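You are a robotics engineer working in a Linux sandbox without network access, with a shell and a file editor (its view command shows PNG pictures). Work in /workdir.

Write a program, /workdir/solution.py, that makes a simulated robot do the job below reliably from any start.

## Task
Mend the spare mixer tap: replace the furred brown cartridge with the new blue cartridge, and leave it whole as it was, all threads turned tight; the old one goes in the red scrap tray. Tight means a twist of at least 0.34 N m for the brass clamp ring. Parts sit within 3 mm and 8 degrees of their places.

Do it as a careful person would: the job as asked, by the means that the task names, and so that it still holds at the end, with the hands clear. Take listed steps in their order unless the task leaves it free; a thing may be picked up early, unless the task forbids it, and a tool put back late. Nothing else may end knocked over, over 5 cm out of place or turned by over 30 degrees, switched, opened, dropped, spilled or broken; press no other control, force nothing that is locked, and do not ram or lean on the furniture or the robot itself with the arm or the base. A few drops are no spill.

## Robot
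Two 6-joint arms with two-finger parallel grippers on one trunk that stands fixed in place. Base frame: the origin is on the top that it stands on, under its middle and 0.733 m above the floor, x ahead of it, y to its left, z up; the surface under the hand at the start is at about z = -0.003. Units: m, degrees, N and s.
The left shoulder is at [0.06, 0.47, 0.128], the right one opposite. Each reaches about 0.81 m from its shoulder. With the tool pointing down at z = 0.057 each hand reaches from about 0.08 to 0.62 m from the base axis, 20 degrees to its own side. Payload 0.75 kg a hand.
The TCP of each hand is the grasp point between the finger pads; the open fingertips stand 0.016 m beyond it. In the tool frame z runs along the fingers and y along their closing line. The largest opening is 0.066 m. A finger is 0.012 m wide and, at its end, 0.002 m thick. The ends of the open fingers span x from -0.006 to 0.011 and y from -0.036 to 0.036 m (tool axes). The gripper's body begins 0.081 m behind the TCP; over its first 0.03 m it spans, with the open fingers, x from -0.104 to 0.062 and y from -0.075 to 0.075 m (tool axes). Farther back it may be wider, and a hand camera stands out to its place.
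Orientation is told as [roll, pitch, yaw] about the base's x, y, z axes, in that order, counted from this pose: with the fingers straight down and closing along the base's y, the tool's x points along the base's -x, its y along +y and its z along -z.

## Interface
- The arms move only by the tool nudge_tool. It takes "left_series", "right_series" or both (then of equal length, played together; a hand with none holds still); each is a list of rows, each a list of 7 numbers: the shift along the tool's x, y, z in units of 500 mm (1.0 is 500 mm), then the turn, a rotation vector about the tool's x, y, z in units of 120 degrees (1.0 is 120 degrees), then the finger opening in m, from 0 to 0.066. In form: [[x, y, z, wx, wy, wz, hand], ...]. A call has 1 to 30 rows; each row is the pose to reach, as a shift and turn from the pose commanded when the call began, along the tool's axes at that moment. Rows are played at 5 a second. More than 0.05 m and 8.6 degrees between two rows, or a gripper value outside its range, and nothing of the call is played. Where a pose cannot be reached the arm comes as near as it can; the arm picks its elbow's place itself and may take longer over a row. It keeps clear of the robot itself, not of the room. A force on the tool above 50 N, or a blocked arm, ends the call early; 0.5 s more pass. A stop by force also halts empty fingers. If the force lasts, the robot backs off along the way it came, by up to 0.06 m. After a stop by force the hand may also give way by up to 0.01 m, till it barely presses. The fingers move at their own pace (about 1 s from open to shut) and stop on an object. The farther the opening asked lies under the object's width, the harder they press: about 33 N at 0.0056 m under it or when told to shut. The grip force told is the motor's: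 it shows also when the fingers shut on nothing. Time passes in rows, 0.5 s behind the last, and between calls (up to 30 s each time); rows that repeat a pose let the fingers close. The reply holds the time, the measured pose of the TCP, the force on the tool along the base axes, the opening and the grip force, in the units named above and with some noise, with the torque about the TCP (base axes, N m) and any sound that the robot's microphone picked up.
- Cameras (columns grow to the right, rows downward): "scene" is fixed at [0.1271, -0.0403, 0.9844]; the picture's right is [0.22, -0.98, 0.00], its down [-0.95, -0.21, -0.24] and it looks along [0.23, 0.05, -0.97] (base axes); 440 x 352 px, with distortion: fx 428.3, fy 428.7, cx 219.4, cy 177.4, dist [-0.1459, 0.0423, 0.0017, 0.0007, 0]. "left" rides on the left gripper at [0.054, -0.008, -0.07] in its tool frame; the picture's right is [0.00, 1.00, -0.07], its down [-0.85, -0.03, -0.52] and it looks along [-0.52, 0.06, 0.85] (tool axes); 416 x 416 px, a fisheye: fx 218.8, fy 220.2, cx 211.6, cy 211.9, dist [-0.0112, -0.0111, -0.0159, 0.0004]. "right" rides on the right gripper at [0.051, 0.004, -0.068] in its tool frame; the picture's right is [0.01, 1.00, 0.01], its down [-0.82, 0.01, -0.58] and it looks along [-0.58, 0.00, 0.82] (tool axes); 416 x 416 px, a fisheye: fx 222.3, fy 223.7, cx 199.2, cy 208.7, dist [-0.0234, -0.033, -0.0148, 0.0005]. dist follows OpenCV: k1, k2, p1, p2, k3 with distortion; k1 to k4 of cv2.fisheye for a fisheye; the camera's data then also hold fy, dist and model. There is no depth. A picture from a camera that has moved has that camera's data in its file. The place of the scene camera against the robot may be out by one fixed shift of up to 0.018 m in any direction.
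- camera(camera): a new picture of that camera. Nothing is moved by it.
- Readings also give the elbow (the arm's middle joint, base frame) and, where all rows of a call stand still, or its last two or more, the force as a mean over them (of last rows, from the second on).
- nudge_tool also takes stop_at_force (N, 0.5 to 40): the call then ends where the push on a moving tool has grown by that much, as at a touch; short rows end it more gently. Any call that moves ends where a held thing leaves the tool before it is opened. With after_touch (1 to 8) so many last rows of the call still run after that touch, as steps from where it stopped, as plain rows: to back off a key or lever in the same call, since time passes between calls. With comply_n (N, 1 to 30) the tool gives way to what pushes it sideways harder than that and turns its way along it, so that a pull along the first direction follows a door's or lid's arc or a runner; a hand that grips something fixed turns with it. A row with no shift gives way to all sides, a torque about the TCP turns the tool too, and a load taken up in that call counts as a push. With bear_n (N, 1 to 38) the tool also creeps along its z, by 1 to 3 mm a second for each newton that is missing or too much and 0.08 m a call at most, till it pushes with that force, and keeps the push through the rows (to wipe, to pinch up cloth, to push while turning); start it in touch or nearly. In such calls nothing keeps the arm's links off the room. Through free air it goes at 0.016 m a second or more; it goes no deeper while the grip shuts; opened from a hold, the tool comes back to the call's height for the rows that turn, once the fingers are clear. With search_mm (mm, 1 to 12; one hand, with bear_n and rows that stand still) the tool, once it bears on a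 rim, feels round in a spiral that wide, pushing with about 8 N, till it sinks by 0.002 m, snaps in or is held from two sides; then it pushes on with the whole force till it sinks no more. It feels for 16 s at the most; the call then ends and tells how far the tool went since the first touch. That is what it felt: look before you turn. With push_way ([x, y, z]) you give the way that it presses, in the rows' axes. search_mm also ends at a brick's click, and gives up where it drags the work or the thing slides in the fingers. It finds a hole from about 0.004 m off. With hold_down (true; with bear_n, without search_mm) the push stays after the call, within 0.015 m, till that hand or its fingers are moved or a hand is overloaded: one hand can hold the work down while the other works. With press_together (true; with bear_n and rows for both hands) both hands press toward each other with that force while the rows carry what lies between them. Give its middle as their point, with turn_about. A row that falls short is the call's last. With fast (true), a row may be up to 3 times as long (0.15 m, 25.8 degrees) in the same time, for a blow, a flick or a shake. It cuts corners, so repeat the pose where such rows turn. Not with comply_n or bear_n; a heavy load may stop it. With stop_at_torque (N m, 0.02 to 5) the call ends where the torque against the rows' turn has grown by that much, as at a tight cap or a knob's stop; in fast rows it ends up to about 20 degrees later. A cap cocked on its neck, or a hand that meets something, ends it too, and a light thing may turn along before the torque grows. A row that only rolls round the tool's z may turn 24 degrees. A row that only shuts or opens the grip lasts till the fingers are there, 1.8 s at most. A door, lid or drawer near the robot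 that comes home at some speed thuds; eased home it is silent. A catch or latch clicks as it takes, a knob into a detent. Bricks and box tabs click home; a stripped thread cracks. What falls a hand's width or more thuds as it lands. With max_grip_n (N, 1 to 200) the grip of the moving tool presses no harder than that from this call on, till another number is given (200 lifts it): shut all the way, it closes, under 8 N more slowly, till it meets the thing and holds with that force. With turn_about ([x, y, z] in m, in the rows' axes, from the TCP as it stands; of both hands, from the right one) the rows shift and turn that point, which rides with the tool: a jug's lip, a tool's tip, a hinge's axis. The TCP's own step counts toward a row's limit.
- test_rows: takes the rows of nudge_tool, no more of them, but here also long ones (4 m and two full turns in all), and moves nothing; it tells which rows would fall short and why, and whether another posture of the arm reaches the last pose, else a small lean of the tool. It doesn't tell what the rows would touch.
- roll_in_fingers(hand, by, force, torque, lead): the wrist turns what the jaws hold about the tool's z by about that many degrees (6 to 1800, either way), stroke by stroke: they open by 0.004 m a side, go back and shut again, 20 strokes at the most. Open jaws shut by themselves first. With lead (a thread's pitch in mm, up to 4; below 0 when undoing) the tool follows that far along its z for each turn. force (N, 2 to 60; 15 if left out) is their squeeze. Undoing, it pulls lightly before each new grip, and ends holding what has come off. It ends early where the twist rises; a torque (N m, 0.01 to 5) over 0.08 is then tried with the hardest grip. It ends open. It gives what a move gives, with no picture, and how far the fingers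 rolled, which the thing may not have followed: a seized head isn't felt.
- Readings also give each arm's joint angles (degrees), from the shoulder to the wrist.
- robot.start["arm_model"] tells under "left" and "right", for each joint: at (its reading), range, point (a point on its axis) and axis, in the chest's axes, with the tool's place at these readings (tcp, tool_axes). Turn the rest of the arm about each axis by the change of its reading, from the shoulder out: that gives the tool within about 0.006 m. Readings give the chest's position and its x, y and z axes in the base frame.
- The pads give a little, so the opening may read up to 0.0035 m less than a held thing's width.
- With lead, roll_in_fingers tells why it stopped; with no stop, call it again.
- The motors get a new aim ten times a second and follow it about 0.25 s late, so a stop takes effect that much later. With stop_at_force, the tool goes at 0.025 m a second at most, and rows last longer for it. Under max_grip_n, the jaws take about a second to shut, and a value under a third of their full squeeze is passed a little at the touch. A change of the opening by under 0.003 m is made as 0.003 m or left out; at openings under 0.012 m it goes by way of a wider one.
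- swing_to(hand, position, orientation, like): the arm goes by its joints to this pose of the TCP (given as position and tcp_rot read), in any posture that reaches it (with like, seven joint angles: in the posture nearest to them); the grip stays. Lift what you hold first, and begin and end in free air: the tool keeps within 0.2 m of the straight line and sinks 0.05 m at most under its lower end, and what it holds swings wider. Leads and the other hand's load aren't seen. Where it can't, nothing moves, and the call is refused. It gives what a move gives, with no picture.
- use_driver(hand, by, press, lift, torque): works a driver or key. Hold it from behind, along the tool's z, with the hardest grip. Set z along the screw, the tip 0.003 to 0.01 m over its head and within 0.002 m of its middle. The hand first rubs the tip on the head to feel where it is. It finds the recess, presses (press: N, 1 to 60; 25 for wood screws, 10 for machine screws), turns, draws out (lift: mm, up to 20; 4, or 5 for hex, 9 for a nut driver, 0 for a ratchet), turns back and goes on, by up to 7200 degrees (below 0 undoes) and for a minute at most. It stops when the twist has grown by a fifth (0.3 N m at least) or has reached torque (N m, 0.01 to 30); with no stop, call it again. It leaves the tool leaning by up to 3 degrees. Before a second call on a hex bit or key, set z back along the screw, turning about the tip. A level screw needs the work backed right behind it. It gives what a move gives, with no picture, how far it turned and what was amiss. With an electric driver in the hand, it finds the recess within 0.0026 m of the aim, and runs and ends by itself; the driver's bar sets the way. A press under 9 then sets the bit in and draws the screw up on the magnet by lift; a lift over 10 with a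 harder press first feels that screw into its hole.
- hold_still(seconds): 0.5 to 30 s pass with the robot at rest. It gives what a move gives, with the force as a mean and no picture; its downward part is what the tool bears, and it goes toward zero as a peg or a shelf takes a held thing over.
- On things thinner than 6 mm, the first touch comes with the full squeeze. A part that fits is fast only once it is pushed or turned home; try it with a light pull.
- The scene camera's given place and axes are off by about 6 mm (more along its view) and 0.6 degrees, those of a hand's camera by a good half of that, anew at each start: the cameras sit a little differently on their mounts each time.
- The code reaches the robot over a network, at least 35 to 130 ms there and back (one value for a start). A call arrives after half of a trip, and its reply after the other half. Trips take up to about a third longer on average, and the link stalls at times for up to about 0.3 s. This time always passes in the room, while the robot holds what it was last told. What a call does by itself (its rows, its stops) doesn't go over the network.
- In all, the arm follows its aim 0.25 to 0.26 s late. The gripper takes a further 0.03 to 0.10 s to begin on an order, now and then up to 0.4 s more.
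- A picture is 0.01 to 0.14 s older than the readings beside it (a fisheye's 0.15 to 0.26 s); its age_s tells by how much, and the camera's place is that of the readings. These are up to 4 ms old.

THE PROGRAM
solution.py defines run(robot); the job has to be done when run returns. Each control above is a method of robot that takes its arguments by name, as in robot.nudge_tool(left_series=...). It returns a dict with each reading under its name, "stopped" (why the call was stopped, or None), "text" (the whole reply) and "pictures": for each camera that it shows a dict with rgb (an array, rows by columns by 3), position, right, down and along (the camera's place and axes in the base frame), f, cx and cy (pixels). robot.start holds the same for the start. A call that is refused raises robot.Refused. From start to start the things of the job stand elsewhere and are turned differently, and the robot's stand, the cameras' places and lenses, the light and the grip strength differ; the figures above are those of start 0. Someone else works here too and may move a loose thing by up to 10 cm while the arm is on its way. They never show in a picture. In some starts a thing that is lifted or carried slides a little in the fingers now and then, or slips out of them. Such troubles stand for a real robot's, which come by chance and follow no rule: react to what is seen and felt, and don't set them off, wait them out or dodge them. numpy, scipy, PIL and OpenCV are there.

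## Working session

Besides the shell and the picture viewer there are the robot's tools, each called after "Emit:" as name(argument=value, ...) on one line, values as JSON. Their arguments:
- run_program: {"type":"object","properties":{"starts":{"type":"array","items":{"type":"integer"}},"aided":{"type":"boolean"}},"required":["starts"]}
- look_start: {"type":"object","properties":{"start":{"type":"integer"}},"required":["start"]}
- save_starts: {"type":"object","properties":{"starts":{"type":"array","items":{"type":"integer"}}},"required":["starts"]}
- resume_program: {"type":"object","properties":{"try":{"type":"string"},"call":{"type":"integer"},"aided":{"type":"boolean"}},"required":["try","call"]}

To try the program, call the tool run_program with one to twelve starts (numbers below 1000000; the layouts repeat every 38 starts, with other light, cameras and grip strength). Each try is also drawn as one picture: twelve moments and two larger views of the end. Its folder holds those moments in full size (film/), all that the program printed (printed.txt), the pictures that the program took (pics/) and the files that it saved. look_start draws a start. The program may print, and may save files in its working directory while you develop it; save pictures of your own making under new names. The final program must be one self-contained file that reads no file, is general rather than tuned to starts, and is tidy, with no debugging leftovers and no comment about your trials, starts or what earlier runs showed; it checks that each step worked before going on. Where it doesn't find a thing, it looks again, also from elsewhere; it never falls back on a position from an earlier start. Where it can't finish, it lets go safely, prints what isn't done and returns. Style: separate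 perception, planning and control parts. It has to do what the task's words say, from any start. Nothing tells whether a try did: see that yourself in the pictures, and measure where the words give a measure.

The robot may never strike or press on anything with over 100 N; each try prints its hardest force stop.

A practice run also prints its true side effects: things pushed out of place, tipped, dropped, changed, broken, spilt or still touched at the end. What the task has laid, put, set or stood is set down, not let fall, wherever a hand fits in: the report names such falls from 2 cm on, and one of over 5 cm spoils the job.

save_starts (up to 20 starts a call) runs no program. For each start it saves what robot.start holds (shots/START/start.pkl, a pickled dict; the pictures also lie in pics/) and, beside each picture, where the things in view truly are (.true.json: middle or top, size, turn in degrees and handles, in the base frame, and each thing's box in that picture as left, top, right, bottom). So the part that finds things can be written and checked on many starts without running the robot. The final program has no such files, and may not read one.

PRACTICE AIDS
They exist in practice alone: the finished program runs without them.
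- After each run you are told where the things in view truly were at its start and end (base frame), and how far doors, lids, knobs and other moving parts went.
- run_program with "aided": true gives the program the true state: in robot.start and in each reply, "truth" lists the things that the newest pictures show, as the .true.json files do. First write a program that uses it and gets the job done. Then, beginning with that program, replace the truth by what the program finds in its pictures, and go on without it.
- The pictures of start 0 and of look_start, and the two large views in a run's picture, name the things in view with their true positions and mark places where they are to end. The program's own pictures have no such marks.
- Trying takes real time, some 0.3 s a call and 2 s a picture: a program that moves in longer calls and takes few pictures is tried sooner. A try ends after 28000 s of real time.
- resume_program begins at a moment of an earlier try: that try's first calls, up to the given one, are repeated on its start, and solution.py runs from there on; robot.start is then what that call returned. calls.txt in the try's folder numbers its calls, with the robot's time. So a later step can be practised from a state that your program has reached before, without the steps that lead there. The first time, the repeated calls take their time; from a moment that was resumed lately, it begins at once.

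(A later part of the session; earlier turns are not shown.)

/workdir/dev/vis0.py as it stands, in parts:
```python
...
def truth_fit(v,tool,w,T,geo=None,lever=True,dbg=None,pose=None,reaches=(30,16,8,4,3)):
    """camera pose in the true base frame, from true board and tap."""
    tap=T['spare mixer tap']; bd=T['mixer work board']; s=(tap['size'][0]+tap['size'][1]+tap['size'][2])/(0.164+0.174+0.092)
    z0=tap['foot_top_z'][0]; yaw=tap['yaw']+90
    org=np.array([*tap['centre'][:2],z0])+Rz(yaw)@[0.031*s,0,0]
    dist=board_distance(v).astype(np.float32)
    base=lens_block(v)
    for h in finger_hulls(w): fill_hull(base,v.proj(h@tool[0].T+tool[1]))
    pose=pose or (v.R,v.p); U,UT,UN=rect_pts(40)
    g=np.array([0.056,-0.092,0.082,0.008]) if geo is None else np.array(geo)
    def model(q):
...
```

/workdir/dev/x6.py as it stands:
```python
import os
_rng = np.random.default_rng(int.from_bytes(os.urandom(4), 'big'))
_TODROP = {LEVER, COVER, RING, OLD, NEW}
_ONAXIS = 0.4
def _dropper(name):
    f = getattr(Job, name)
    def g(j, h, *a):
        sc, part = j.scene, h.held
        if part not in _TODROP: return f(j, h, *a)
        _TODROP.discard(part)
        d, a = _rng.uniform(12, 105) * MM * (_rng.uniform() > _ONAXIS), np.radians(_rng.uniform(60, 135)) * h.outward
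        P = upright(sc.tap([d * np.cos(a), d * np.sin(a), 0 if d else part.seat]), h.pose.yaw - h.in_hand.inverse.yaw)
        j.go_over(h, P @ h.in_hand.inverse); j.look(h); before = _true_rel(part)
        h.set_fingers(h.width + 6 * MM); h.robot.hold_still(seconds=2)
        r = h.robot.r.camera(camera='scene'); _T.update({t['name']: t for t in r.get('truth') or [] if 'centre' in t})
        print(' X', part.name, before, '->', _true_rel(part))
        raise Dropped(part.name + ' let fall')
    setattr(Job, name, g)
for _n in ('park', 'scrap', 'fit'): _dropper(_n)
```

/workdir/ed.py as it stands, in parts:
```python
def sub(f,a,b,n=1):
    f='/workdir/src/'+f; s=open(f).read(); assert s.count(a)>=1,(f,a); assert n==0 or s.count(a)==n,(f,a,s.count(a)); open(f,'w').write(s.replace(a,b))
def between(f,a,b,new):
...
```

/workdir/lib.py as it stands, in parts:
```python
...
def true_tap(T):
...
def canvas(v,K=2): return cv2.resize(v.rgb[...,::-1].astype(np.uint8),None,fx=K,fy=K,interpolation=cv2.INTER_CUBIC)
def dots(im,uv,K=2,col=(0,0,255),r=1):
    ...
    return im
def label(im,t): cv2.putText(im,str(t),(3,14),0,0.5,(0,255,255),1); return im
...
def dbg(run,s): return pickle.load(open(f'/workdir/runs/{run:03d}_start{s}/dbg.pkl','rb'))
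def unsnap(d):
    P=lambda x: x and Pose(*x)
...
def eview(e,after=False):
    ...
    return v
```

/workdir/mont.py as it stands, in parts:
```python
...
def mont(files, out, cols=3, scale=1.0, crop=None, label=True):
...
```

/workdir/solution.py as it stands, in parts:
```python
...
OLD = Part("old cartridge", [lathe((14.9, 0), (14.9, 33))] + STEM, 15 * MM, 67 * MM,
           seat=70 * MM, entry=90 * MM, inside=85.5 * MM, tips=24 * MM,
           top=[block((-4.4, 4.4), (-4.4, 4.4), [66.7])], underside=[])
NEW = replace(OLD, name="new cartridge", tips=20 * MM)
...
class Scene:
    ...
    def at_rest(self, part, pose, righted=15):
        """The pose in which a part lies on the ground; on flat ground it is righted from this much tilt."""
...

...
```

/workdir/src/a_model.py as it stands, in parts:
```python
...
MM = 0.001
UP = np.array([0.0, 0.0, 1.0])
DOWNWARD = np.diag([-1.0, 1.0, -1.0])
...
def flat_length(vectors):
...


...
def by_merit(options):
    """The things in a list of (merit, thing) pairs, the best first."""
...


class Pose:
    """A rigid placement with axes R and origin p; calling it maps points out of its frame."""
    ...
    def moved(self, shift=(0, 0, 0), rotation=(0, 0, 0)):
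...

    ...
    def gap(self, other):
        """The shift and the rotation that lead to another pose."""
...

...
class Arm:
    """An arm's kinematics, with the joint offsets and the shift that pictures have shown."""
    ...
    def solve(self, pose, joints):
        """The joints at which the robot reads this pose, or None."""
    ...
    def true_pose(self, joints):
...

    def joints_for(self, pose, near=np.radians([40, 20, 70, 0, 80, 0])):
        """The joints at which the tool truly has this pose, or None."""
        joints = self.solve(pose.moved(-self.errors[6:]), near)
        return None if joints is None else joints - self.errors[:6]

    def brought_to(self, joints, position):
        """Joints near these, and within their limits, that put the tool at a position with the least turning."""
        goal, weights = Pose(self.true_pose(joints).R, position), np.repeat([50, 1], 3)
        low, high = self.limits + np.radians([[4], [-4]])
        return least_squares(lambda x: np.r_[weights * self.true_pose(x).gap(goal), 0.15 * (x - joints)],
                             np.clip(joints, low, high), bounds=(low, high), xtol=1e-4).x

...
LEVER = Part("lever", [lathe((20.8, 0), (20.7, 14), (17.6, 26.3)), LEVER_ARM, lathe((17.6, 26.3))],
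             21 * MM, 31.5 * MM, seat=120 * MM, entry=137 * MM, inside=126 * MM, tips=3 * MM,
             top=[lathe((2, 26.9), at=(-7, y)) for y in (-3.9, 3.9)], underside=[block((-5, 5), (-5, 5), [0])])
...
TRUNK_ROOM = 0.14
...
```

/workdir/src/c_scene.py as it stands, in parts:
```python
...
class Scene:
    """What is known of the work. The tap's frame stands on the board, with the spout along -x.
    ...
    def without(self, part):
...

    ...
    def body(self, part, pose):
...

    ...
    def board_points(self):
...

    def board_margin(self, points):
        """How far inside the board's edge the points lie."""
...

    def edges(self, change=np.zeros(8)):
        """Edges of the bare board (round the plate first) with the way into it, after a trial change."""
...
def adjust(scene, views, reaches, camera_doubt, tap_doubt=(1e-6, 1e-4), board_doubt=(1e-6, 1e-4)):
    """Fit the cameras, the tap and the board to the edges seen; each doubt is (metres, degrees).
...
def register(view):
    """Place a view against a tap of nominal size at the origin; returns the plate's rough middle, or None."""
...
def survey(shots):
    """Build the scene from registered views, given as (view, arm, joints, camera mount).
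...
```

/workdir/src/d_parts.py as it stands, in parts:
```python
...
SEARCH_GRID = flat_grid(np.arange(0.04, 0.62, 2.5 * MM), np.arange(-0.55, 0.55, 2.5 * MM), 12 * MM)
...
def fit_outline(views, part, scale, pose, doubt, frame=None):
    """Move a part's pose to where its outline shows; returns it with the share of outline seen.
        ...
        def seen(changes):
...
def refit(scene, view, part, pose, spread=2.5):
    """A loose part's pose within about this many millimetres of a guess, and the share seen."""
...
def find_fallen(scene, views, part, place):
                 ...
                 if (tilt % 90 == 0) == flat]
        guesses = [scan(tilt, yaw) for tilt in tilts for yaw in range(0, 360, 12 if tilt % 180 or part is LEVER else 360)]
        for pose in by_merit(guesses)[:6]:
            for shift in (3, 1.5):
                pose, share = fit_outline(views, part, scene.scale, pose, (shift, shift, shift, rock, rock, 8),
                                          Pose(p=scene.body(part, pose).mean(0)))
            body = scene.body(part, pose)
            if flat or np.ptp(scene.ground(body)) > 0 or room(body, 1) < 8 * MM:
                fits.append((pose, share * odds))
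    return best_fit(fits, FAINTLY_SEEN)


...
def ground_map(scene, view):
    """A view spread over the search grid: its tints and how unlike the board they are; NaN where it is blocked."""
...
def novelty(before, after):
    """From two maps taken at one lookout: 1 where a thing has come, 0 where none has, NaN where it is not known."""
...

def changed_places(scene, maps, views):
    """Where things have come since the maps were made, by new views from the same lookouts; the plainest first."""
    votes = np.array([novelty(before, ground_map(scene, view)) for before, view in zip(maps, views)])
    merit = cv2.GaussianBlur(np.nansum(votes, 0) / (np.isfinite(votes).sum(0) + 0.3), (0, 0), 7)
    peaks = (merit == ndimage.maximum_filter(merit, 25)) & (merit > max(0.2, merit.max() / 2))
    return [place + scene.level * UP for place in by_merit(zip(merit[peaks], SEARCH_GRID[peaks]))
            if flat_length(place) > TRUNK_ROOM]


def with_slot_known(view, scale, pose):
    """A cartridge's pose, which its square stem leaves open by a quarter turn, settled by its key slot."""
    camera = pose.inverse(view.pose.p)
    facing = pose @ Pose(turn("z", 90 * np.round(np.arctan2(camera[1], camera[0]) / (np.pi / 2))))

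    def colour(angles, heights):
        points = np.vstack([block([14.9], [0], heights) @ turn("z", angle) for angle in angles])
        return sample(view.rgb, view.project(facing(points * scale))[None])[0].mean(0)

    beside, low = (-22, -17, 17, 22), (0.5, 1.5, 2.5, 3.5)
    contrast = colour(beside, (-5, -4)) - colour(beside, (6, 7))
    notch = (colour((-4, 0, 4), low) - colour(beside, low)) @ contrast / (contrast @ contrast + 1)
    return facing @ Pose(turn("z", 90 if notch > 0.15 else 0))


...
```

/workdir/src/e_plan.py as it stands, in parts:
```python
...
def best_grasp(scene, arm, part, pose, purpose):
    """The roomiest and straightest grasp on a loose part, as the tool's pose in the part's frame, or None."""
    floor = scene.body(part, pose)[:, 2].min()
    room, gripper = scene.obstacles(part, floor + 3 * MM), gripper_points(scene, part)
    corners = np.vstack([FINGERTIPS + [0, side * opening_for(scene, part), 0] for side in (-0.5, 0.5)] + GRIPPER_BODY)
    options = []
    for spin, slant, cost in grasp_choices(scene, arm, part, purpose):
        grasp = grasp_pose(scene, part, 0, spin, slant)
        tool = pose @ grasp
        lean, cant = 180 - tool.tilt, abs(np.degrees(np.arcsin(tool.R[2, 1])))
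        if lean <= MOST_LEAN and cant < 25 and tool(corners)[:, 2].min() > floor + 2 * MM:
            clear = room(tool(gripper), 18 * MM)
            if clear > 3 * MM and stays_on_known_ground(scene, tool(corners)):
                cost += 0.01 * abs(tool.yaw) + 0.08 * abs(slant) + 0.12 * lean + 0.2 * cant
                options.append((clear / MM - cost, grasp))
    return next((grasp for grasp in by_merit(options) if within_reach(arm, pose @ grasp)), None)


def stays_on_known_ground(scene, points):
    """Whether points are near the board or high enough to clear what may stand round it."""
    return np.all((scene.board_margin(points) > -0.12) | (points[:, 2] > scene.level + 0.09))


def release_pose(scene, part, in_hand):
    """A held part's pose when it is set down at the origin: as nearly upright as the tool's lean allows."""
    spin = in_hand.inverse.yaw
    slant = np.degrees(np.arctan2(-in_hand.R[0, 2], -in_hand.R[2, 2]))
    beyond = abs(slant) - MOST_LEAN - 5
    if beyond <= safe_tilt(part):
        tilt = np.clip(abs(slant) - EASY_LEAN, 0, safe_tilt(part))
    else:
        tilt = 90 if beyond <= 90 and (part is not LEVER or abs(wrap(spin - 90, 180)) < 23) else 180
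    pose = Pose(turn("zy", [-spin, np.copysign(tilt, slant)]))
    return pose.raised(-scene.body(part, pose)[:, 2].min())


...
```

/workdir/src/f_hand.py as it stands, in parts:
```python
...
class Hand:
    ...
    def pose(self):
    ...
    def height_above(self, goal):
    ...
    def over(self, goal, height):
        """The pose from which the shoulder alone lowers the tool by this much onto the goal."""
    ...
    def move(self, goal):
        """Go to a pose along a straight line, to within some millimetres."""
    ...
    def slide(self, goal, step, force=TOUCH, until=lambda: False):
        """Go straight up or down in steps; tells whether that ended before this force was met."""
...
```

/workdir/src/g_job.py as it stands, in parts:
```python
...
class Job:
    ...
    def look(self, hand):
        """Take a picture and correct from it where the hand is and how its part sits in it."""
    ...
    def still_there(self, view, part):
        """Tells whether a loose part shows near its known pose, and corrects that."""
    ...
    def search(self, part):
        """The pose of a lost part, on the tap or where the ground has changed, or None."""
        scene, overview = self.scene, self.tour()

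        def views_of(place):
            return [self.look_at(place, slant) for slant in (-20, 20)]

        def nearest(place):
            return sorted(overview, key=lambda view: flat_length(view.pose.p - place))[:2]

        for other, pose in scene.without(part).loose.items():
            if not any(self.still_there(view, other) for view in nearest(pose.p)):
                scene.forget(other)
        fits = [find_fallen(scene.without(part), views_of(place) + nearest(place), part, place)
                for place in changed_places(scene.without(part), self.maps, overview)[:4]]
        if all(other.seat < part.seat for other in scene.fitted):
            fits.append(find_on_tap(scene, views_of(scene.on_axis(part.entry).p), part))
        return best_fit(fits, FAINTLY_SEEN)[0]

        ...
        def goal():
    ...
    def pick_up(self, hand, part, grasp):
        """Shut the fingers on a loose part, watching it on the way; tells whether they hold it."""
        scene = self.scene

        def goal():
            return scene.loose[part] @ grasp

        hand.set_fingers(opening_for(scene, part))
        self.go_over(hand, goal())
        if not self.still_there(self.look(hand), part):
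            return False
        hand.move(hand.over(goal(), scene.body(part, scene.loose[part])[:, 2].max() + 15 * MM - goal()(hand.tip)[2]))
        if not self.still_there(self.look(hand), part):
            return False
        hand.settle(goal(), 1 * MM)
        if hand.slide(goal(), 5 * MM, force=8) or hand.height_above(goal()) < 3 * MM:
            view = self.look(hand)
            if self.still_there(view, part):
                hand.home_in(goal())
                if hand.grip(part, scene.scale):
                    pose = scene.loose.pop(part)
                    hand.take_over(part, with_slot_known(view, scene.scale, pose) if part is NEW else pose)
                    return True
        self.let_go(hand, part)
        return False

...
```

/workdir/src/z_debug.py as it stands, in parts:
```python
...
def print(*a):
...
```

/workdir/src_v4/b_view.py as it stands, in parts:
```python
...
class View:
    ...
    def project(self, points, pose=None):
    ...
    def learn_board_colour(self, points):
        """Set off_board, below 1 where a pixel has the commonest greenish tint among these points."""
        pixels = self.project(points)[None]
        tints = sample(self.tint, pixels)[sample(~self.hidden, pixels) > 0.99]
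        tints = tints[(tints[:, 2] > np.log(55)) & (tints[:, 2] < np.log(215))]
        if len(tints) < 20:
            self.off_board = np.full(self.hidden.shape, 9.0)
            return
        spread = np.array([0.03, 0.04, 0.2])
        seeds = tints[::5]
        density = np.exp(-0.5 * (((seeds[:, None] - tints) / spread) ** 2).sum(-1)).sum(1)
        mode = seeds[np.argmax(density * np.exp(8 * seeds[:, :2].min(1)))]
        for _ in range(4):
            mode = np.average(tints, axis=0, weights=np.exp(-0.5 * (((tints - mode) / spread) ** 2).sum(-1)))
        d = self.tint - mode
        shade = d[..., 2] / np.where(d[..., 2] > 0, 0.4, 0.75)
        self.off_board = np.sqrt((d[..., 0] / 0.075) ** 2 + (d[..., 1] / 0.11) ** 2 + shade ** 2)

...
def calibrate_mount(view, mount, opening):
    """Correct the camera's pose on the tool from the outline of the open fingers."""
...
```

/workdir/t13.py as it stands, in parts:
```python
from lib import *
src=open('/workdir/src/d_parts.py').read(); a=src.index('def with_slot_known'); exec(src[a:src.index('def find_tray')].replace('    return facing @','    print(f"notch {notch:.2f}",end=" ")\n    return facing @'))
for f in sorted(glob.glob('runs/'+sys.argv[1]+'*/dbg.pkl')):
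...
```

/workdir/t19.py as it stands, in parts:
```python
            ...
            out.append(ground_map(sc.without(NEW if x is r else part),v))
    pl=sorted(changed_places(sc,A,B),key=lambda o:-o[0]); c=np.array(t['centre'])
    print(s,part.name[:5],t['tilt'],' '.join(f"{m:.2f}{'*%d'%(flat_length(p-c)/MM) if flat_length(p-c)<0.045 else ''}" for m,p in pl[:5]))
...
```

```bash
cd /workdir && awk '/ONTAP #115/{on=1} on' runs/042_start10/dbg.txt | grep -v "tray" | sed 's/  */ /g; s/\[ /[/g' | cut -c1-220 | head -20; cat > t22.py <<'E'
from dropset import *
def chg(run,s,i0,part,ims):
    d=dbg(run,s); L=d['log']; st=d['states']['take off the lever'][1]; maps=[m.astype(np.float32) for m in st[2]['maps'][1]]
    es=L[i0:i0+8]; sc=unsnap(es[-1]['scene_after']).without(part); cs=[]
    for m,e in zip(maps,es):
        v=eview(e,True); v.learn_board_colour(sc.board_points()); cs.append(novelty(m,ground_map(sc,v)))
    for c in cs[:2]+[np.nansum(cs,0)/(np.isfinite(cs).sum(0)+.3)]:
        im=np.dstack([np.nan_to_num(c)*255]*3).astype(np.uint8); im[np.isnan(c)]=(90,0,0); ims.append(cv2.resize(im[::-1,::-1],(416,416)))
    return L
if __name__=='__main__':
    ims=[]; L=chg(42,21,24,LEVER,ims); ims+=[canvas(eview(L[i]),1) for i in (10,24,32,33)]
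    L=dbg(42,10)['log']; ims+=[canvas(eview(L[i]),1) for i in (113,)]
    mont(ims,'v/a.png',4)
E
python t22.py
```

```text
 ONTAP #115 old cartridge -> None 0.06 TRUE centre [140. -21.4 6.8] y-86 t90
 PICK right old cartridge spin 90 slant 45 [30.9 48.6 63.9 51.9 55.3 -81.7]
 look#116 c982 r d[-1.6 0. -0.3][0.1 0.2 0.3] tap[-0.8 -0.1]0.2 [42 26]/[52 35] 
 still old cartridge True [138.7 11.1 7.9] y-132.6 t93.5 TRUE centre [140. -21.4 6.8] y-86 t90 0.41 0.41
 look#117 c985 r d[-0.4 -1.7 -1.2][-0.1 -0.1 -0.1] tap[0.6 0.4]0.1 [36 29]/[45 36] 
 still old cartridge True [138.4 12.5 4.9] y99.2 t91.5 TRUE centre [141. -21.4 6.8] y-86 t90 0.34 0.35
 slide c995 False n6 r0.62 to -3 xs[-0.1 -0.1] dev1.8 el0.0: 15.1/-0.4 9.5/-0.4 5.4/-0.4 3.4/-0.1 3.1/0.3 3.0/0.7 F[-7.9, -5.2, 12.2]
 slide c1004 True n7 r0.62 to 46 xs[-0.2 -0.1] dev2.2 el-0.3: 22.2/-2.8 28.5/-2.9 33.7/-3.1 43.8/-2.9 47.8/-2.7 F[9.9, 6.2, -5.3]
 look#118 c1009 r d[1.8 1.5 0.3][0.3 -0.2 -0.4] tap[-0.8 -0.5]-0.5 [67 47]/[70 48] 
 new [-59.9 211.7 0.4] y-6.1 t0.1 TRUE [-58.6 211.6 -0.5] y24 t0 0.48 0.48
 still old cartridge True [143.6 14.6 7.1] y99.8 t93.6 TRUE centre [141. -21.4 6.8] y-86 t90 0.37 0.37
 PICK right old cartridge spin -120 slant 54 [30.4 51.9 56.3 47.5 64.3 107.8]
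 look#119 c1015 r d[-1.8 -2. -0.2][-0.3 0. 0.3] tap[2.2 0.5]-0.1 [41 56]/[52 67] 
 still old cartridge True [137.4 13.7 9.3] y117.5 t94.2 TRUE centre [141. -21.4 6.8] y-86 t90 0.31 0.32
 END calls 1020 pics 120 t 1511.3
```

View /workdir/v/a.png

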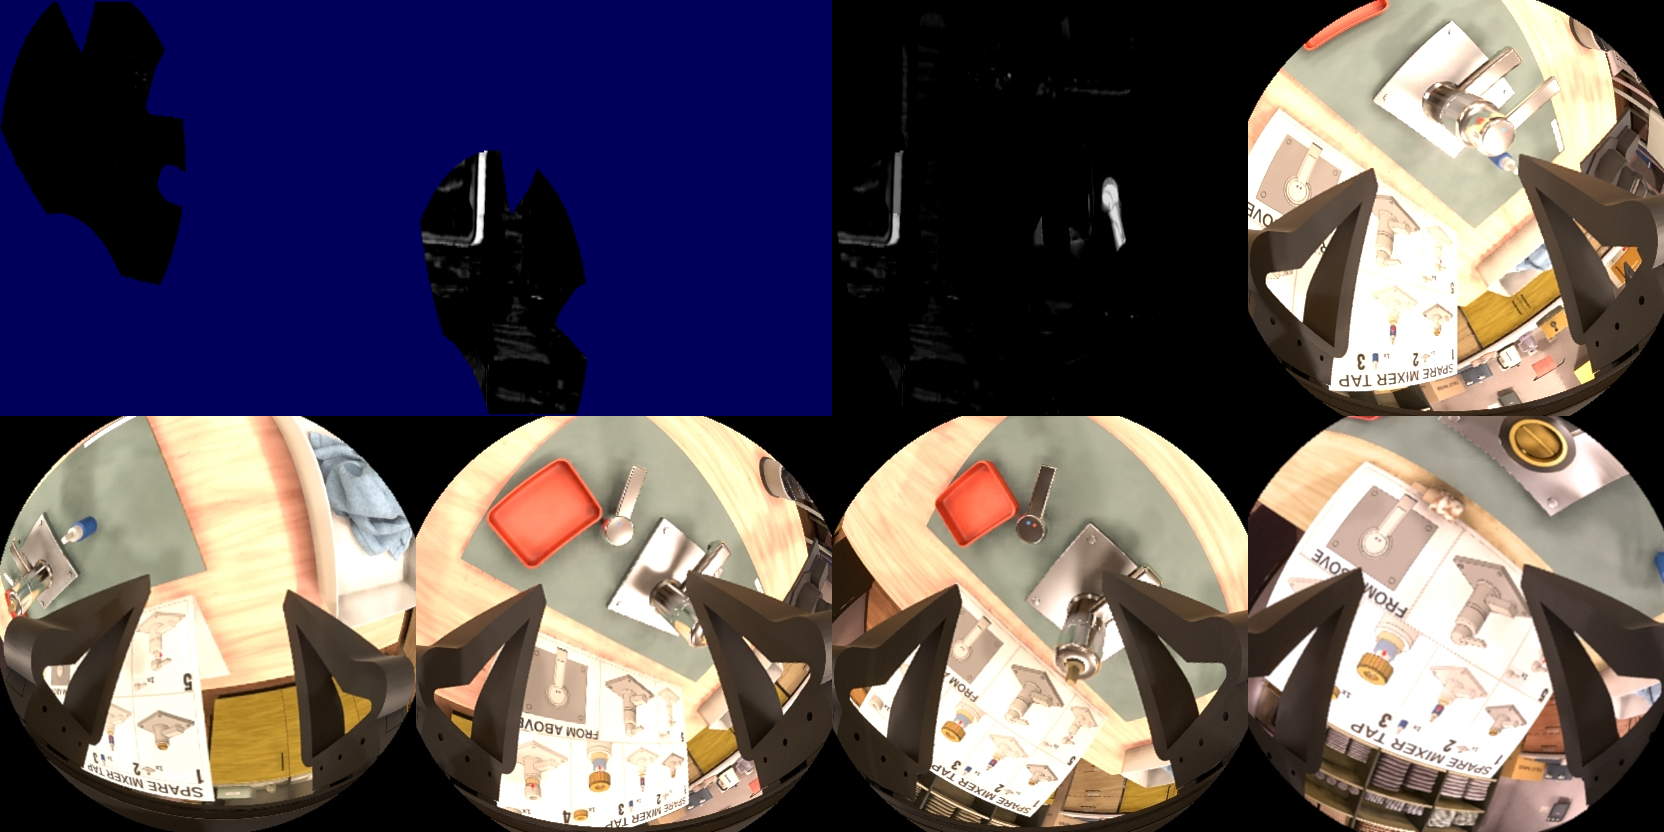

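```bash
cd /workdir && grep "look#" runs/042_start21/dbg.txt | sed 's/  */ /g; s/\[ /[/g' | cut -c1-150 | sed -n '1,8p;14,28p'; grep -A3 "survey" runs/042_start21/dbg.txt | cut -c1-220
```

```text
 look#11 c51 l d[0. -1.3 -0.1][-0.2 0. 0.1] tap[-0.1 0.2]0.1 [97 6]/[100 35] 
 look#12 c55 l d[1.6 -1.2 1.7][-0.1 -0.3 -0.1] tap[-0.1 0.2]-0.2 [78 22]/[78 73] 
 look#13 c59 l d[-2. 0.2 -2. ][0.3 0.2 -0.1] tap[0.3 -0. ]0.1 [73 20]/[73 56] 
 look#14 c63 l d[2.1 -1.4 1.6][-0.2 -0.4 -0. ] tap[0. 0.]0.0 [43 9]/[43 47] 
 look#15 c68 r d[0.2 0.9 1.1][0.1 -0. 0.1] tap[0. -0.1]-0.0 [77 32]/[81 61] 
 look#16 c74 l d[1. 0.9 -0.9][0.2 0.1 0. ] tap[0. -0.2]0.0 [88 15]/[92 52] 
 look#17 c80 r d[-0.8 0.1 -1. ][-0.2 0. 0. ] tap[0.1 -0.1]-0.2 [102 20]/[102 31] 
 look#18 c84 r d[0.5 2.7 2.8][0.3 -0.3 0.2] tap[-0.1 -0.6]0.3 [77 19]/[84 109] 
 look#24 c148 l d[-1.9 -1.2 -0.1][-0.2 0.3 0.2] tap[-0.1 0.2]0.0 [91 6]/[95 35] 
 look#25 c152 l d[1.7 -1. 1.5][-0.1 -0.3 -0. ] tap[-0. 0.2]-0.1 [78 22]/[78 72] 
 look#26 c156 l d[-1.9 0.5 -1.9][0.3 0.3 0. ] tap[0.1 -0. ]0.2 [70 22]/[72 56] 
 look#27 c160 l d[1.9 -1.3 1.5][-0.2 -0.3 0. ] tap[0. 0.]0.0 [43 9]/[43 48] 
 look#28 c165 r d[-0.5 0.6 -0.3][0.1 0.2 -0. ] tap[-0.3 -0.1]-0.1 [102 32]/[106 62] 
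 look#29 c171 l d[0.2 0.7 -0.6][0.2 0.1 -0. ] tap[0. -0.2]0.1 [88 16]/[92 53] 
 look#30 c177 r d[-0.8 0.5 -0.9][-0.1 0. 0. ] tap[0.3 -0.1]-0.3 [101 17]/[103 31] 
 look#31 c181 r d[0.5 1.3 2.8][0.3 -0.2 0.3] tap[-0.3 -0.4]0.2 [81 16]/[90 107] 
 look#32 c185 r d[-1.9 -1. -1.7][-0. 0.3 -0.3] tap[-0. 0.2]0.0 [84 30]/[97 92] 
 look#33 c189 r d[1.3 1.1 0.3][-0.2 -0.1 0.3] tap[-0.4 -0.3]0.4 [78 26]/[79 50] 
 look#34 c194 l d[-0.2 -1. 0.7][-0.2 -0. -0.1] tap[0. 0.]0.0 [11 4]/[14 57] 
 look#35 c198 l d[-0.2 -1.5 -0.2][-0.5 0.1 -0.1] tap[0. 0.2]-0.3 [43 10]/[46 107] 
 look#36 c204 r d[-0. -1.4 0.3][0.1 0.2 -0.4] tap[-0. 0.3]-0.3 [101 30]/[101 82] 
 look#37 c207 r d[-0.5 0.9 1. ][-0.1 -0.2 0.4] tap[0.2 -0.1]0.1 [91 27]/[107 31] 
 look#38 c214 l d[0.2 0.1 -0.1][0.1 -0.1 0.1] tap[0. 0.]0.0 [0 0]/[0 35] 
   survey [375.8 -52.1   9.9] 5.9 scale 0.9864 [108.  396.2 258.  164.1] TRUE [380.1 -50.8   1. ] 6 1.0000 ratio 0.9864 8
     errors [-1.  -0.8  0.   4.1  0.3  1.8] [ 0.2  1.6 -0.1]
     errors [-0.5 -0.9  0.4  2.3 -0.7 -1.7] [-0.2 -1.6  0.1]
     resid [0.9 3.3 1.7 3.  3.6 2.2 1.3 2.3]
   survey [375.8 -52.1   9.9] 5.9 scale 0.9864 [108.  396.2 258.  164.1] TRUE [380.1 -50.8   1. ] 6 1.0000 ratio 0.9864 9
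     errors [-1.  -0.8  0.   4.1  0.3  1.8] [ 0.2  1.6 -0.1]
     errors [-0.5 -0.9  0.4  2.3 -0.7 -1.7] [-0.2 -1.6  0.1]
     resid [  0.9   3.3   1.7   3.    3.6 378.    2.2   1.3   2.3]
   survey [375.8 -52.1   9.9] 5.9 scale 0.9864 [108.  396.2 258.  164.1] TRUE [380.1 -50.8   1. ] 6 1.0000 ratio 0.9864 10
     errors [-1.  -0.8  0.   4.1  0.3  1.8] [ 0.2  1.6 -0.1]
     errors [-0.5 -0.9  0.4  2.3 -0.7 -1.7] [-0.2 -1.6  0.1]
     resid [  0.9   3.3 371.8   1.7   3.    3.6 378.    2.2   1.3   2.3]
```

```bash
cd /workdir && cat > t23.py <<'E'
from dropset import *
run,s=int(sys.argv[1]),int(sys.argv[2])
L=dbg(run,s)['log']; ims=[]
for e in [e for e in L if not e['scene']]:
    v=eview(e); m=register(v); sc=Scene(Pose())
    im=canvas(v,1); im[(v.off_board<0.9)&~v.hidden]//=np.array([3,1,3],np.uint8); dots(im,v.project(sc.edges()[0]),1)
    ims.append(label(cv2.resize(im,(330,330)),m is not None))
mont(ims,'v/a.png',6)
E
python t23.py 42 21
```

```text
(no output)
```

View /workdir/v/a.png

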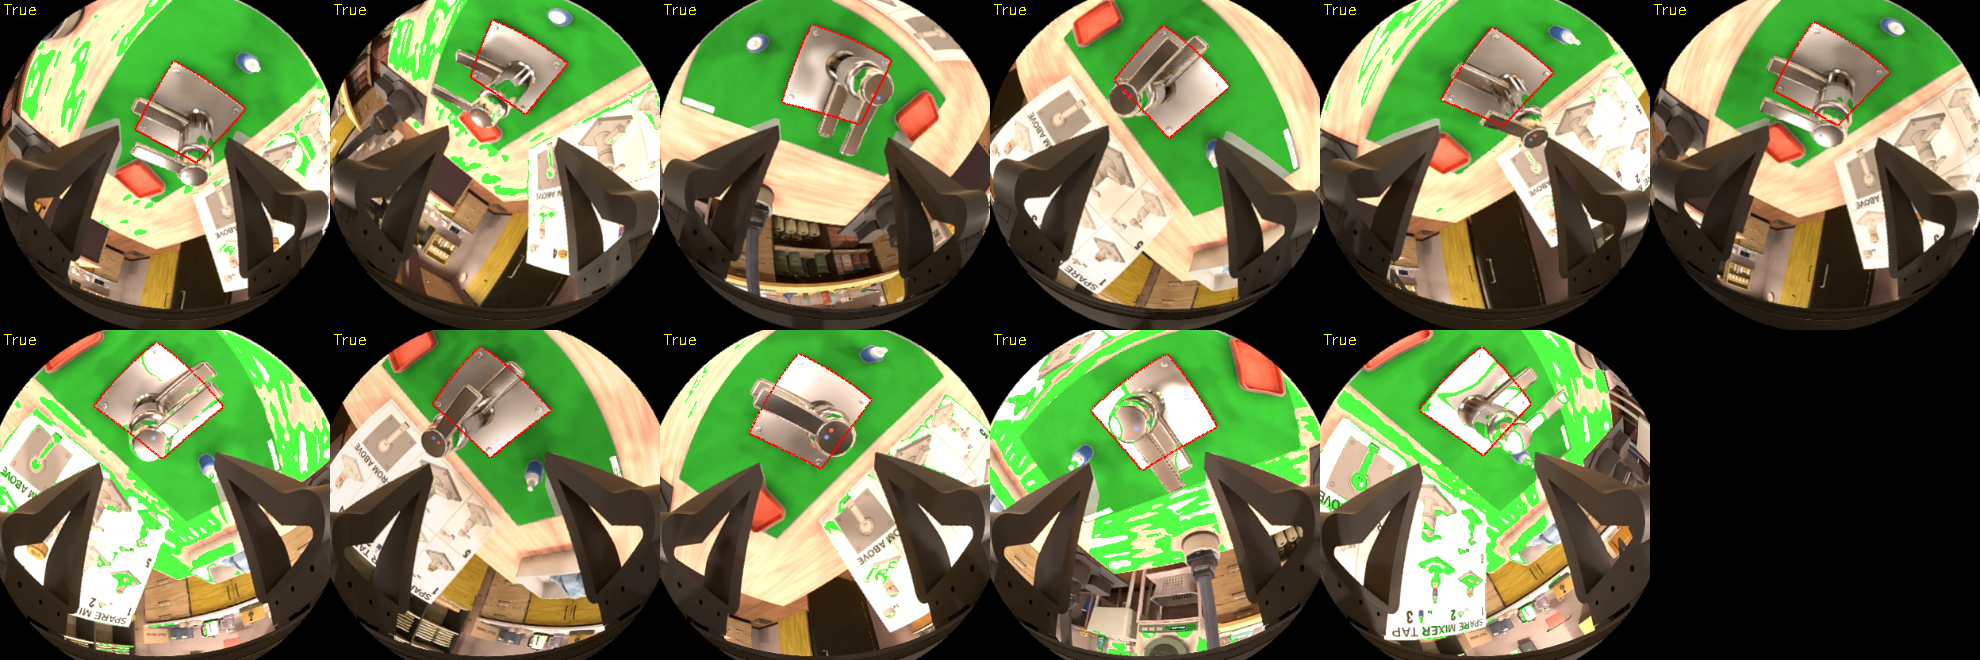

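```bash
cd /workdir && cat > t24.py <<'E'
from dropset import *
from multiprocessing import Pool
import os
def files():
    F={}
    for f in sorted(glob.glob('runs/*/dbg.pkl')):
        if int(f[5:8])>=int(sys.argv[1]): F[int(f.split('start')[1].split('/')[0].split('_')[0])]=f
    return [F[k] for k in sorted(F)]
def f(p):
    d=pickle.load(open(p,'rb')); L=[e for e in d['log'] if 'joints' in e and not e['scene']]; T={n:t for e in L for n,t in e['truth'].items()}
    if len(L)<10: return ''
    shots=[]; nreg=0
    for side in ('left','right'):
        arm=Arm(d['start'],side); es=[e for e in L if e['side']==side]; m0=Pose(*es[0]['mount']); vs=[eview(e) for e in es]
        m=m0.moved(*np.median([m0.gap(calibrate_mount(v,m0,e['width'])) for v,e in zip(vs,es)],0).reshape(2,3))
        ok=[(v,arm,e['joints'],m) for v,e in zip(vs,es) if register(v) is not None]; shots+=ok[-5:]; nreg+=len(ok)
    try: sc=survey(shots)
    except Failure as x: return p[5:-8]+' FAIL'
    vs=[s[0] for s in shots if np.linalg.norm(s[0].pose.p-s[1].true_pose(s[2]).p)<0.12]
    iv,fit=adjust(sc,vs,(3,),(1e-3,.3)); out=f"{p[5:-8].replace('_start','/')} {nreg}/{len(L)} n{len(vs)} {fit[0]/iv[0]:.2f} {fit[1]/iv[1]:.2f}"
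    if 'mixer work board' in T:
        b=T['mixer work board']['size']; tap,s=true_tap(T); B=sc.board_sides*s/sc.scale
        out+=f" b{(B[1]+B[3]-b[0])/MM:.0f},{(B[0]+B[2]-b[1])/MM:.0f} s{sc.scale/s:.3f}"
    return out
if __name__=='__main__':
    with Pool(2) as p: R=[r for r in p.map(f,files(),1) if r]
    for k in range(0,len(R),3): print(' | '.join(r.ljust(44) for r in R[k:k+3]))
E
python - <<'E'
from ed import *
sub('b_view.py',"        shade = d[..., 2] / np.where(d[..., 2] > 0, 0.4, 0.75)","        shade = d[..., 2] / np.where(d[..., 2] > 0, min(0.4, 0.6 * (np.log(267) - mode[2])), 0.75)")
E
OMP_NUM_THREADS=1 python t24.py 30
```

```text
multiprocessing.pool.RemoteTraceback: 
"""
Traceback (most recent call last):
  File "/workdir/t24.py", line 10, in f
    d=pickle.load(open(p,'rb')); L=[e for e in d['log'] if 'joints' in e and not e['scene']]; T={n:t for e in L for n,t in e['truth'].items()}
EOFError: Ran out of input
"""

The above exception was the direct cause of the following exception:

Traceback (most recent call last):
  File "/workdir/t24.py", line 26, in <module>
    with Pool(2) as p: R=[r for r in p.map(f,files(),1) if r]
                                     ~~~~~^^^^^^^^^^^^^
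EOFError: Ran out of input
```

```bash
cd /workdir && sed -i 's/if int(f\[5:8\])>=int(sys.argv\[1\]):/if int(f[5:8])>=int(sys.argv[1]) and os.path.getsize(f)>1e6:/' t24.py && df -h . | tail -1 && OMP_NUM_THREADS=1 python t24.py 30
```

```text
/dev/vda        252G  7.3G   74G   9% /multiprocessing.pool.RemoteTraceback: 
"""
Traceback (most recent call last):
  File "/workdir/t24.py", line 10, in f
    d=pickle.load(open(p,'rb')); L=[e for e in d['log'] if 'joints' in e and not e['scene']]; T={n:t for e in L for n,t in e['truth'].items()}
EOFError: Ran out of input
"""

The above exception was the direct cause of the following exception:

Traceback (most recent call last):
  File "/workdir/t24.py", line 26, in <module>
    with Pool(2) as p: R=[r for r in p.map(f,files(),1) if r]
                                     ~~~~~^^^^^^^^^^^^^
EOFError: Ran out of input
```

```bash
cd /workdir && ls -l runs/04[12]*/dbg.pkl | awk '{print $5, $9}' | paste - - - - ; python - <<'E'
import glob,pickle,os
for f in sorted(glob.glob('runs/03*/dbg.pkl')):
    try: pickle.load(open(f,'rb'))
    except Exception as e: print(f,os.path.getsize(f),type(e).__name__); os.rename(f,f+'.bad')
E
OMP_NUM_THREADS=1 python t24.py 30
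```

```text
59211807 runs/041_start1/dbg.pkl	62893756 runs/041_start14/dbg.pkl	99631068 runs/041_start17/dbg.pkl	59194335 runs/041_start20/dbg.pkl
60246087 runs/041_start23/dbg.pkl	61839689 runs/041_start26/dbg.pkl	61840344 runs/041_start29/dbg.pkl	61310073 runs/041_start33/dbg.pkl
59228934 runs/041_start4/dbg.pkl	60776700 runs/041_start5/dbg.pkl	58668189 runs/041_start8/dbg.pkl	60249496 runs/041_start9/dbg.pkl
81183016 runs/042_start0/dbg.pkl	71121892 runs/042_start10/dbg.pkl	102171646 runs/042_start16/dbg.pkl	32167358 runs/042_start19/dbg.pkl
76947061 runs/042_start2/dbg.pkl	28481694 runs/042_start21/dbg.pkl	26893566 runs/042_start25/dbg.pkl	40559001 runs/042_start6/dbg.pkl
runs/035_start10/dbg.pkl 48471428 EOFError
runs/035_start11/dbg.pkl 34140046 EOFError
runs/035_start12/dbg.pkl 50008718 EOFError
runs/035_start13/dbg.pkl 48443484 EOFError
runs/035_start2/dbg.pkl 48441122 EOFError
runs/035_start3/dbg.pkl 17887660 EOFError
runs/035_start6/dbg.pkl 47923721 EOFError
runs/035_start9/dbg.pkl 32631628 EOFError
042/0 11/11 n10 0.93 0.84 b1,0 s0.994        | 041/1 10/10 n10 0.94 0.83 b-1,-1 s0.999      | 042/2 11/11 n10 0.92 0.91 b-2,-1 s1.001     
040/3 10/10 n10 0.98 0.81 b0,0 s0.995        | 041/4 10/10 n10 0.92 0.87 b-1,-0 s1.001      | 041/5 11/11 n10 0.94 0.88 b1,1 s0.994       
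042/6 10/10 n10 0.94 0.83 b-1,-0 s0.995      | 040/7 10/10 n10 0.91 0.82 b3,1 s0.993        | 041/8 11/11 n10 0.93 0.81 b-4,-1 s1.003     
041/9 10/10 n10 0.98 0.83 b-2,-1 s0.994      | 042/10 10/10 n10 0.96 0.86 b-3,-1 s1.001     | 040/11 11/11 n10 0.92 0.91 b-0,-0 s0.995    
041/14 11/11 n10 0.91 0.76 b-0,0 s0.998      | 040/15 11/11 n10 0.95 0.80 b-4,-1 s0.993     | 042/16 10/10 n10 0.92 0.90 b-2,-1 s1.010    
041/17 10/10 n9 0.90 0.89 b-0,-0 s0.996      | 039/18 11/11 n10 0.97 0.90 b-2,-1 s0.998     | 042/19 10/10 n10 0.98 0.89 b-1,-1 s0.998    
041/20 10/10 n10 0.91 0.85 b-1,0 s1.008      | 042/21 11/11 n10 0.93 0.86 b-2,-1 s0.994     | 040/22 11/11 n10 0.93 0.93 b0,-0 s1.001     
041/23 10/10 n10 0.92 0.92 b1,0 s0.990       | 040/24 10/10 n10 0.93 0.85 b1,0 s0.999       | 042/25 11/11 n10 0.93 0.80 b-0,0 s0.990     
041/26 10/10 n10 0.92 0.81 b1,0 s1.003       | 041/29 11/11 n10 0.97 0.83 b2,0 s0.989       | 041/33 10/10 n10 0.95 0.91 b-2,-1 s0.998    
```

```bash
cd /workdir && python - <<'E'
from ed import *
sub('g_job.py','all(other.seat < part.seat for','all(other.entry < part.entry for')
between('d_parts.py','def changed_places(','def with_slot_known','''def changed_places(scene, maps, views):
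    """Where things have come since the maps were made, by new views from the same lookouts; the plainest first."""
    votes = np.array([novelty(before, ground_map(scene, view)) for before, view in zip(maps, views)])
    merit = cv2.GaussianBlur((np.nansum(votes, 0) / (np.isfinite(votes).sum(0) + 0.5)) ** 2, (0, 0), 7)
    peaks = (merit == ndimage.maximum_filter(merit, 25)) & (merit > max(0.1, merit.max() / 3))
    return [place + scene.level * UP for place in by_merit(zip(merit[peaks], SEARCH_GRID[peaks]))
            if flat_length(place) > TRUNK_ROOM]


''')
sub('d_parts.py','fits.append((pose, share * odds))','fits.append((pose, share * odds * (1 if scene.board_margin(place) > -60 * MM else 0.8)))')
between('a_model.py','    def joints_for(','    def brought_to','''    def joints_for(self, pose):
        """The joints at which the tool truly has this pose, with elbow and wrist bent the usual way, or None."""
        for roll in (0, 110, -110):
            joints = self.solve(pose.moved(-self.errors[6:]), np.radians([40, 20, 70, 0, 80, roll]))
            if joints is not None and min(joints[self.ELBOW], joints[self.WRIST]) > 0:
                return joints - self.errors[:6]
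        return None

''')
between('e_plan.py','def stays_on_known_ground','def release_pose','')
sub('e_plan.py','''            if clear > 3 * MM and stays_on_known_ground(scene, tool(corners)):
                cost += 0.01 * abs(tool.yaw) + 0.08 * abs(slant) + 0.12 * lean + 0.2 * cant
''','''            off_board = max(0, -scene.board_margin(tool(corners)).min() / MM - 100)
            if clear > 3 * MM:
                cost += 0.01 * abs(tool.yaw) + 0.08 * abs(slant) + 0.12 * lean + 0.2 * cant + 0.1 * off_board
''')
sub('g_job.py','''        hand.move(hand.over(goal(), scene.body(part, scene.loose[part])[:, 2].max() + 15 * MM - goal()(hand.tip)[2]))
        if not self.still_there(self.look(hand), part):
            return False
''','''        close = hand.over(goal(), scene.body(part, scene.loose[part])[:, 2].max() + 15 * MM - goal()(hand.tip)[2])
        if scene.board_margin(close.p) > 0:
            hand.move(close)
        else:
            hand.move(hand.over(goal(), 90 * MM))
            hand.slide(close, 5 * MM, force=8)
        if not self.still_there(self.look(hand), part):
            return False
''')
sub('g_job.py','or hand.height_above(goal()) < 3 * MM:','or hand.height_above(goal()) < 7 * MM:')
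E
python - <<'E'
from dropset import *
d=dbg(42,10); arm=Arm(d['start'],'right'); rng=np.random.default_rng(0); n=bad0=bad=0; t=time.time()
for k in range(400):
    q=np.radians([rng.uniform(10,80),rng.uniform(0,60),rng.uniform(35,130),rng.uniform(-70,70),rng.uniform(20,100),rng.uniform(-165,165)])
    P=arm.true_pose(q)
    if 180-P.tilt>55 or np.any(q!=np.clip(q,*arm.limits)): continue
    n+=1; a=arm.solve(P,np.radians([40,20,70,0,80,0])); b=arm.joints_for(P)
    bad0+=a is None or np.abs(a-q).max()>0.01; bad+=b is None or np.abs(b-q).max()>0.01
print(n,bad0,bad,time.time()-t, np.degrees(arm.limits))
t=time.time(); arm.joints_for(Pose(DOWNWARD,[0.9,0,0])); print(time.time()-t)
E
sed -i 's/pl=sorted(changed_places(sc,A,B),key=lambda o:-o\[0\])/votes=np.array([novelty(a,b) for a,b in zip(A,B)]); merit=cv2.GaussianBlur((np.nansum(votes, 0) \/ (np.isfinite(votes).sum(0) + 0.5)) ** 2, (0, 0), 7); pk=(merit == ndimage.maximum_filter(merit, 25))\&(merit>0.04); pl=sorted(zip(merit[pk],SEARCH_GRID[pk]),key=lambda o:-o[0])/' t19.py; python t19.py | paste - - - -
```

```text
238 1 0 0.6429283618927002 [[-175. -104.    2. -175. -105. -175.]
 [ 175.   70.  178.  175.  126.  175.]]
0.017139673233032227
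1 lever 176 0.34*34	1 cover 0 0.31*17	1 clamp 180 0.46*3	1 old c 90 0.42*8
1 new c 90 0.37*14	4 lever 178 0.50*21	4 cover 0 0.31*6	4 clamp 164 0.56*2
4 old c 0 	4 new c 90 0.51*14 0.13	5 lever 0 0.42*24	5 cover 0 0.53*9
5 clamp 5 0.59*6	5 old c 90 0.49*10	5 new c 90 0.35*11	8 lever 0 0.41*28 0.04
8 cover 90 0.40*4	8 clamp 90 0.19	8 old c 90 0.50*13 0.20	8 new c 90 0.36*14 0.20
9 lever 90 0.24*31	9 cover 0 0.52*3 0.15	9 clamp 180 0.45*3	9 old c 90 0.46*11 0.04
9 new c 110 0.46*12 0.24 0.07	14 lever 176 0.39*33	14 cover 165 0.40*12	14 clamp 90 0.36*2
14 old c 0 0.35*1	14 new c 90 0.32*8 0.04	17 lever 176 0.39 0.27*9	17 cover 67 0.39 0.17*4
17 clamp 43 0.39 0.34*14 0.13	17 old c 90 0.39*8 0.39 0.13	20 lever 174 0.24*27	20 cover 0 0.14*43
20 clamp 0 0.53*10 0.06	20 old c 90 0.48*5 0.07	20 new c 80 0.39*23 0.06 0.06	23 lever 0 0.35*22
23 cover 157 0.32*6	23 clamp 90 0.38*6	23 old c 89 0.45*8	23 new c 128 0.31*11
26 lever 176 0.39*30	26 cover 14 0.48*7	26 clamp 180 0.54*5 0.38	26 old c 0 0.38 0.37*4
26 new c 90 0.45*4 0.38	29 lever 90 0.26*25	29 cover 90 0.42*9	29 clamp 0 0.42*5 0.14
29 old c 90 0.29*6 0.13	29 new c 90 0.45*17 0.14	33 lever 90 0.21*27	33 cover 90 0.38*4
33 clamp 180 0.53*5	33 old c 90 0.45*16	33 new c 90 0.36*17	
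```

```bash
cd /workdir && python - <<'E'
from ed import *
between('d_parts.py','def refit(','def find_new_cartridge','''def refit(scene, view, part, pose, spread=2.5):
    """A loose part's pose within about this many millimetres of a guess, and the share seen."""
    pose = scene.at_rest(part, pose)
    if pose.tilt > 1:
        doubt = (spread, spread, spread, 3, 3, spread * (part is LEVER))
    else:
        doubt = (spread, spread, 1.5, 0.5, 0.5, spread * {NEW: 5, OLD: 5, LEVER: 2}.get(part, 0))
    return fit_outline([view], part, scene.scale, pose, doubt)


''')
E
./mk.sh d; cat dev/x6.py >> solution.py; echo '_TODROP = set(_rng.choice(list(_TODROP), 2, replace=False)); _ONAXIS = 0.25' >> solution.py
```

```text
(no output)
```

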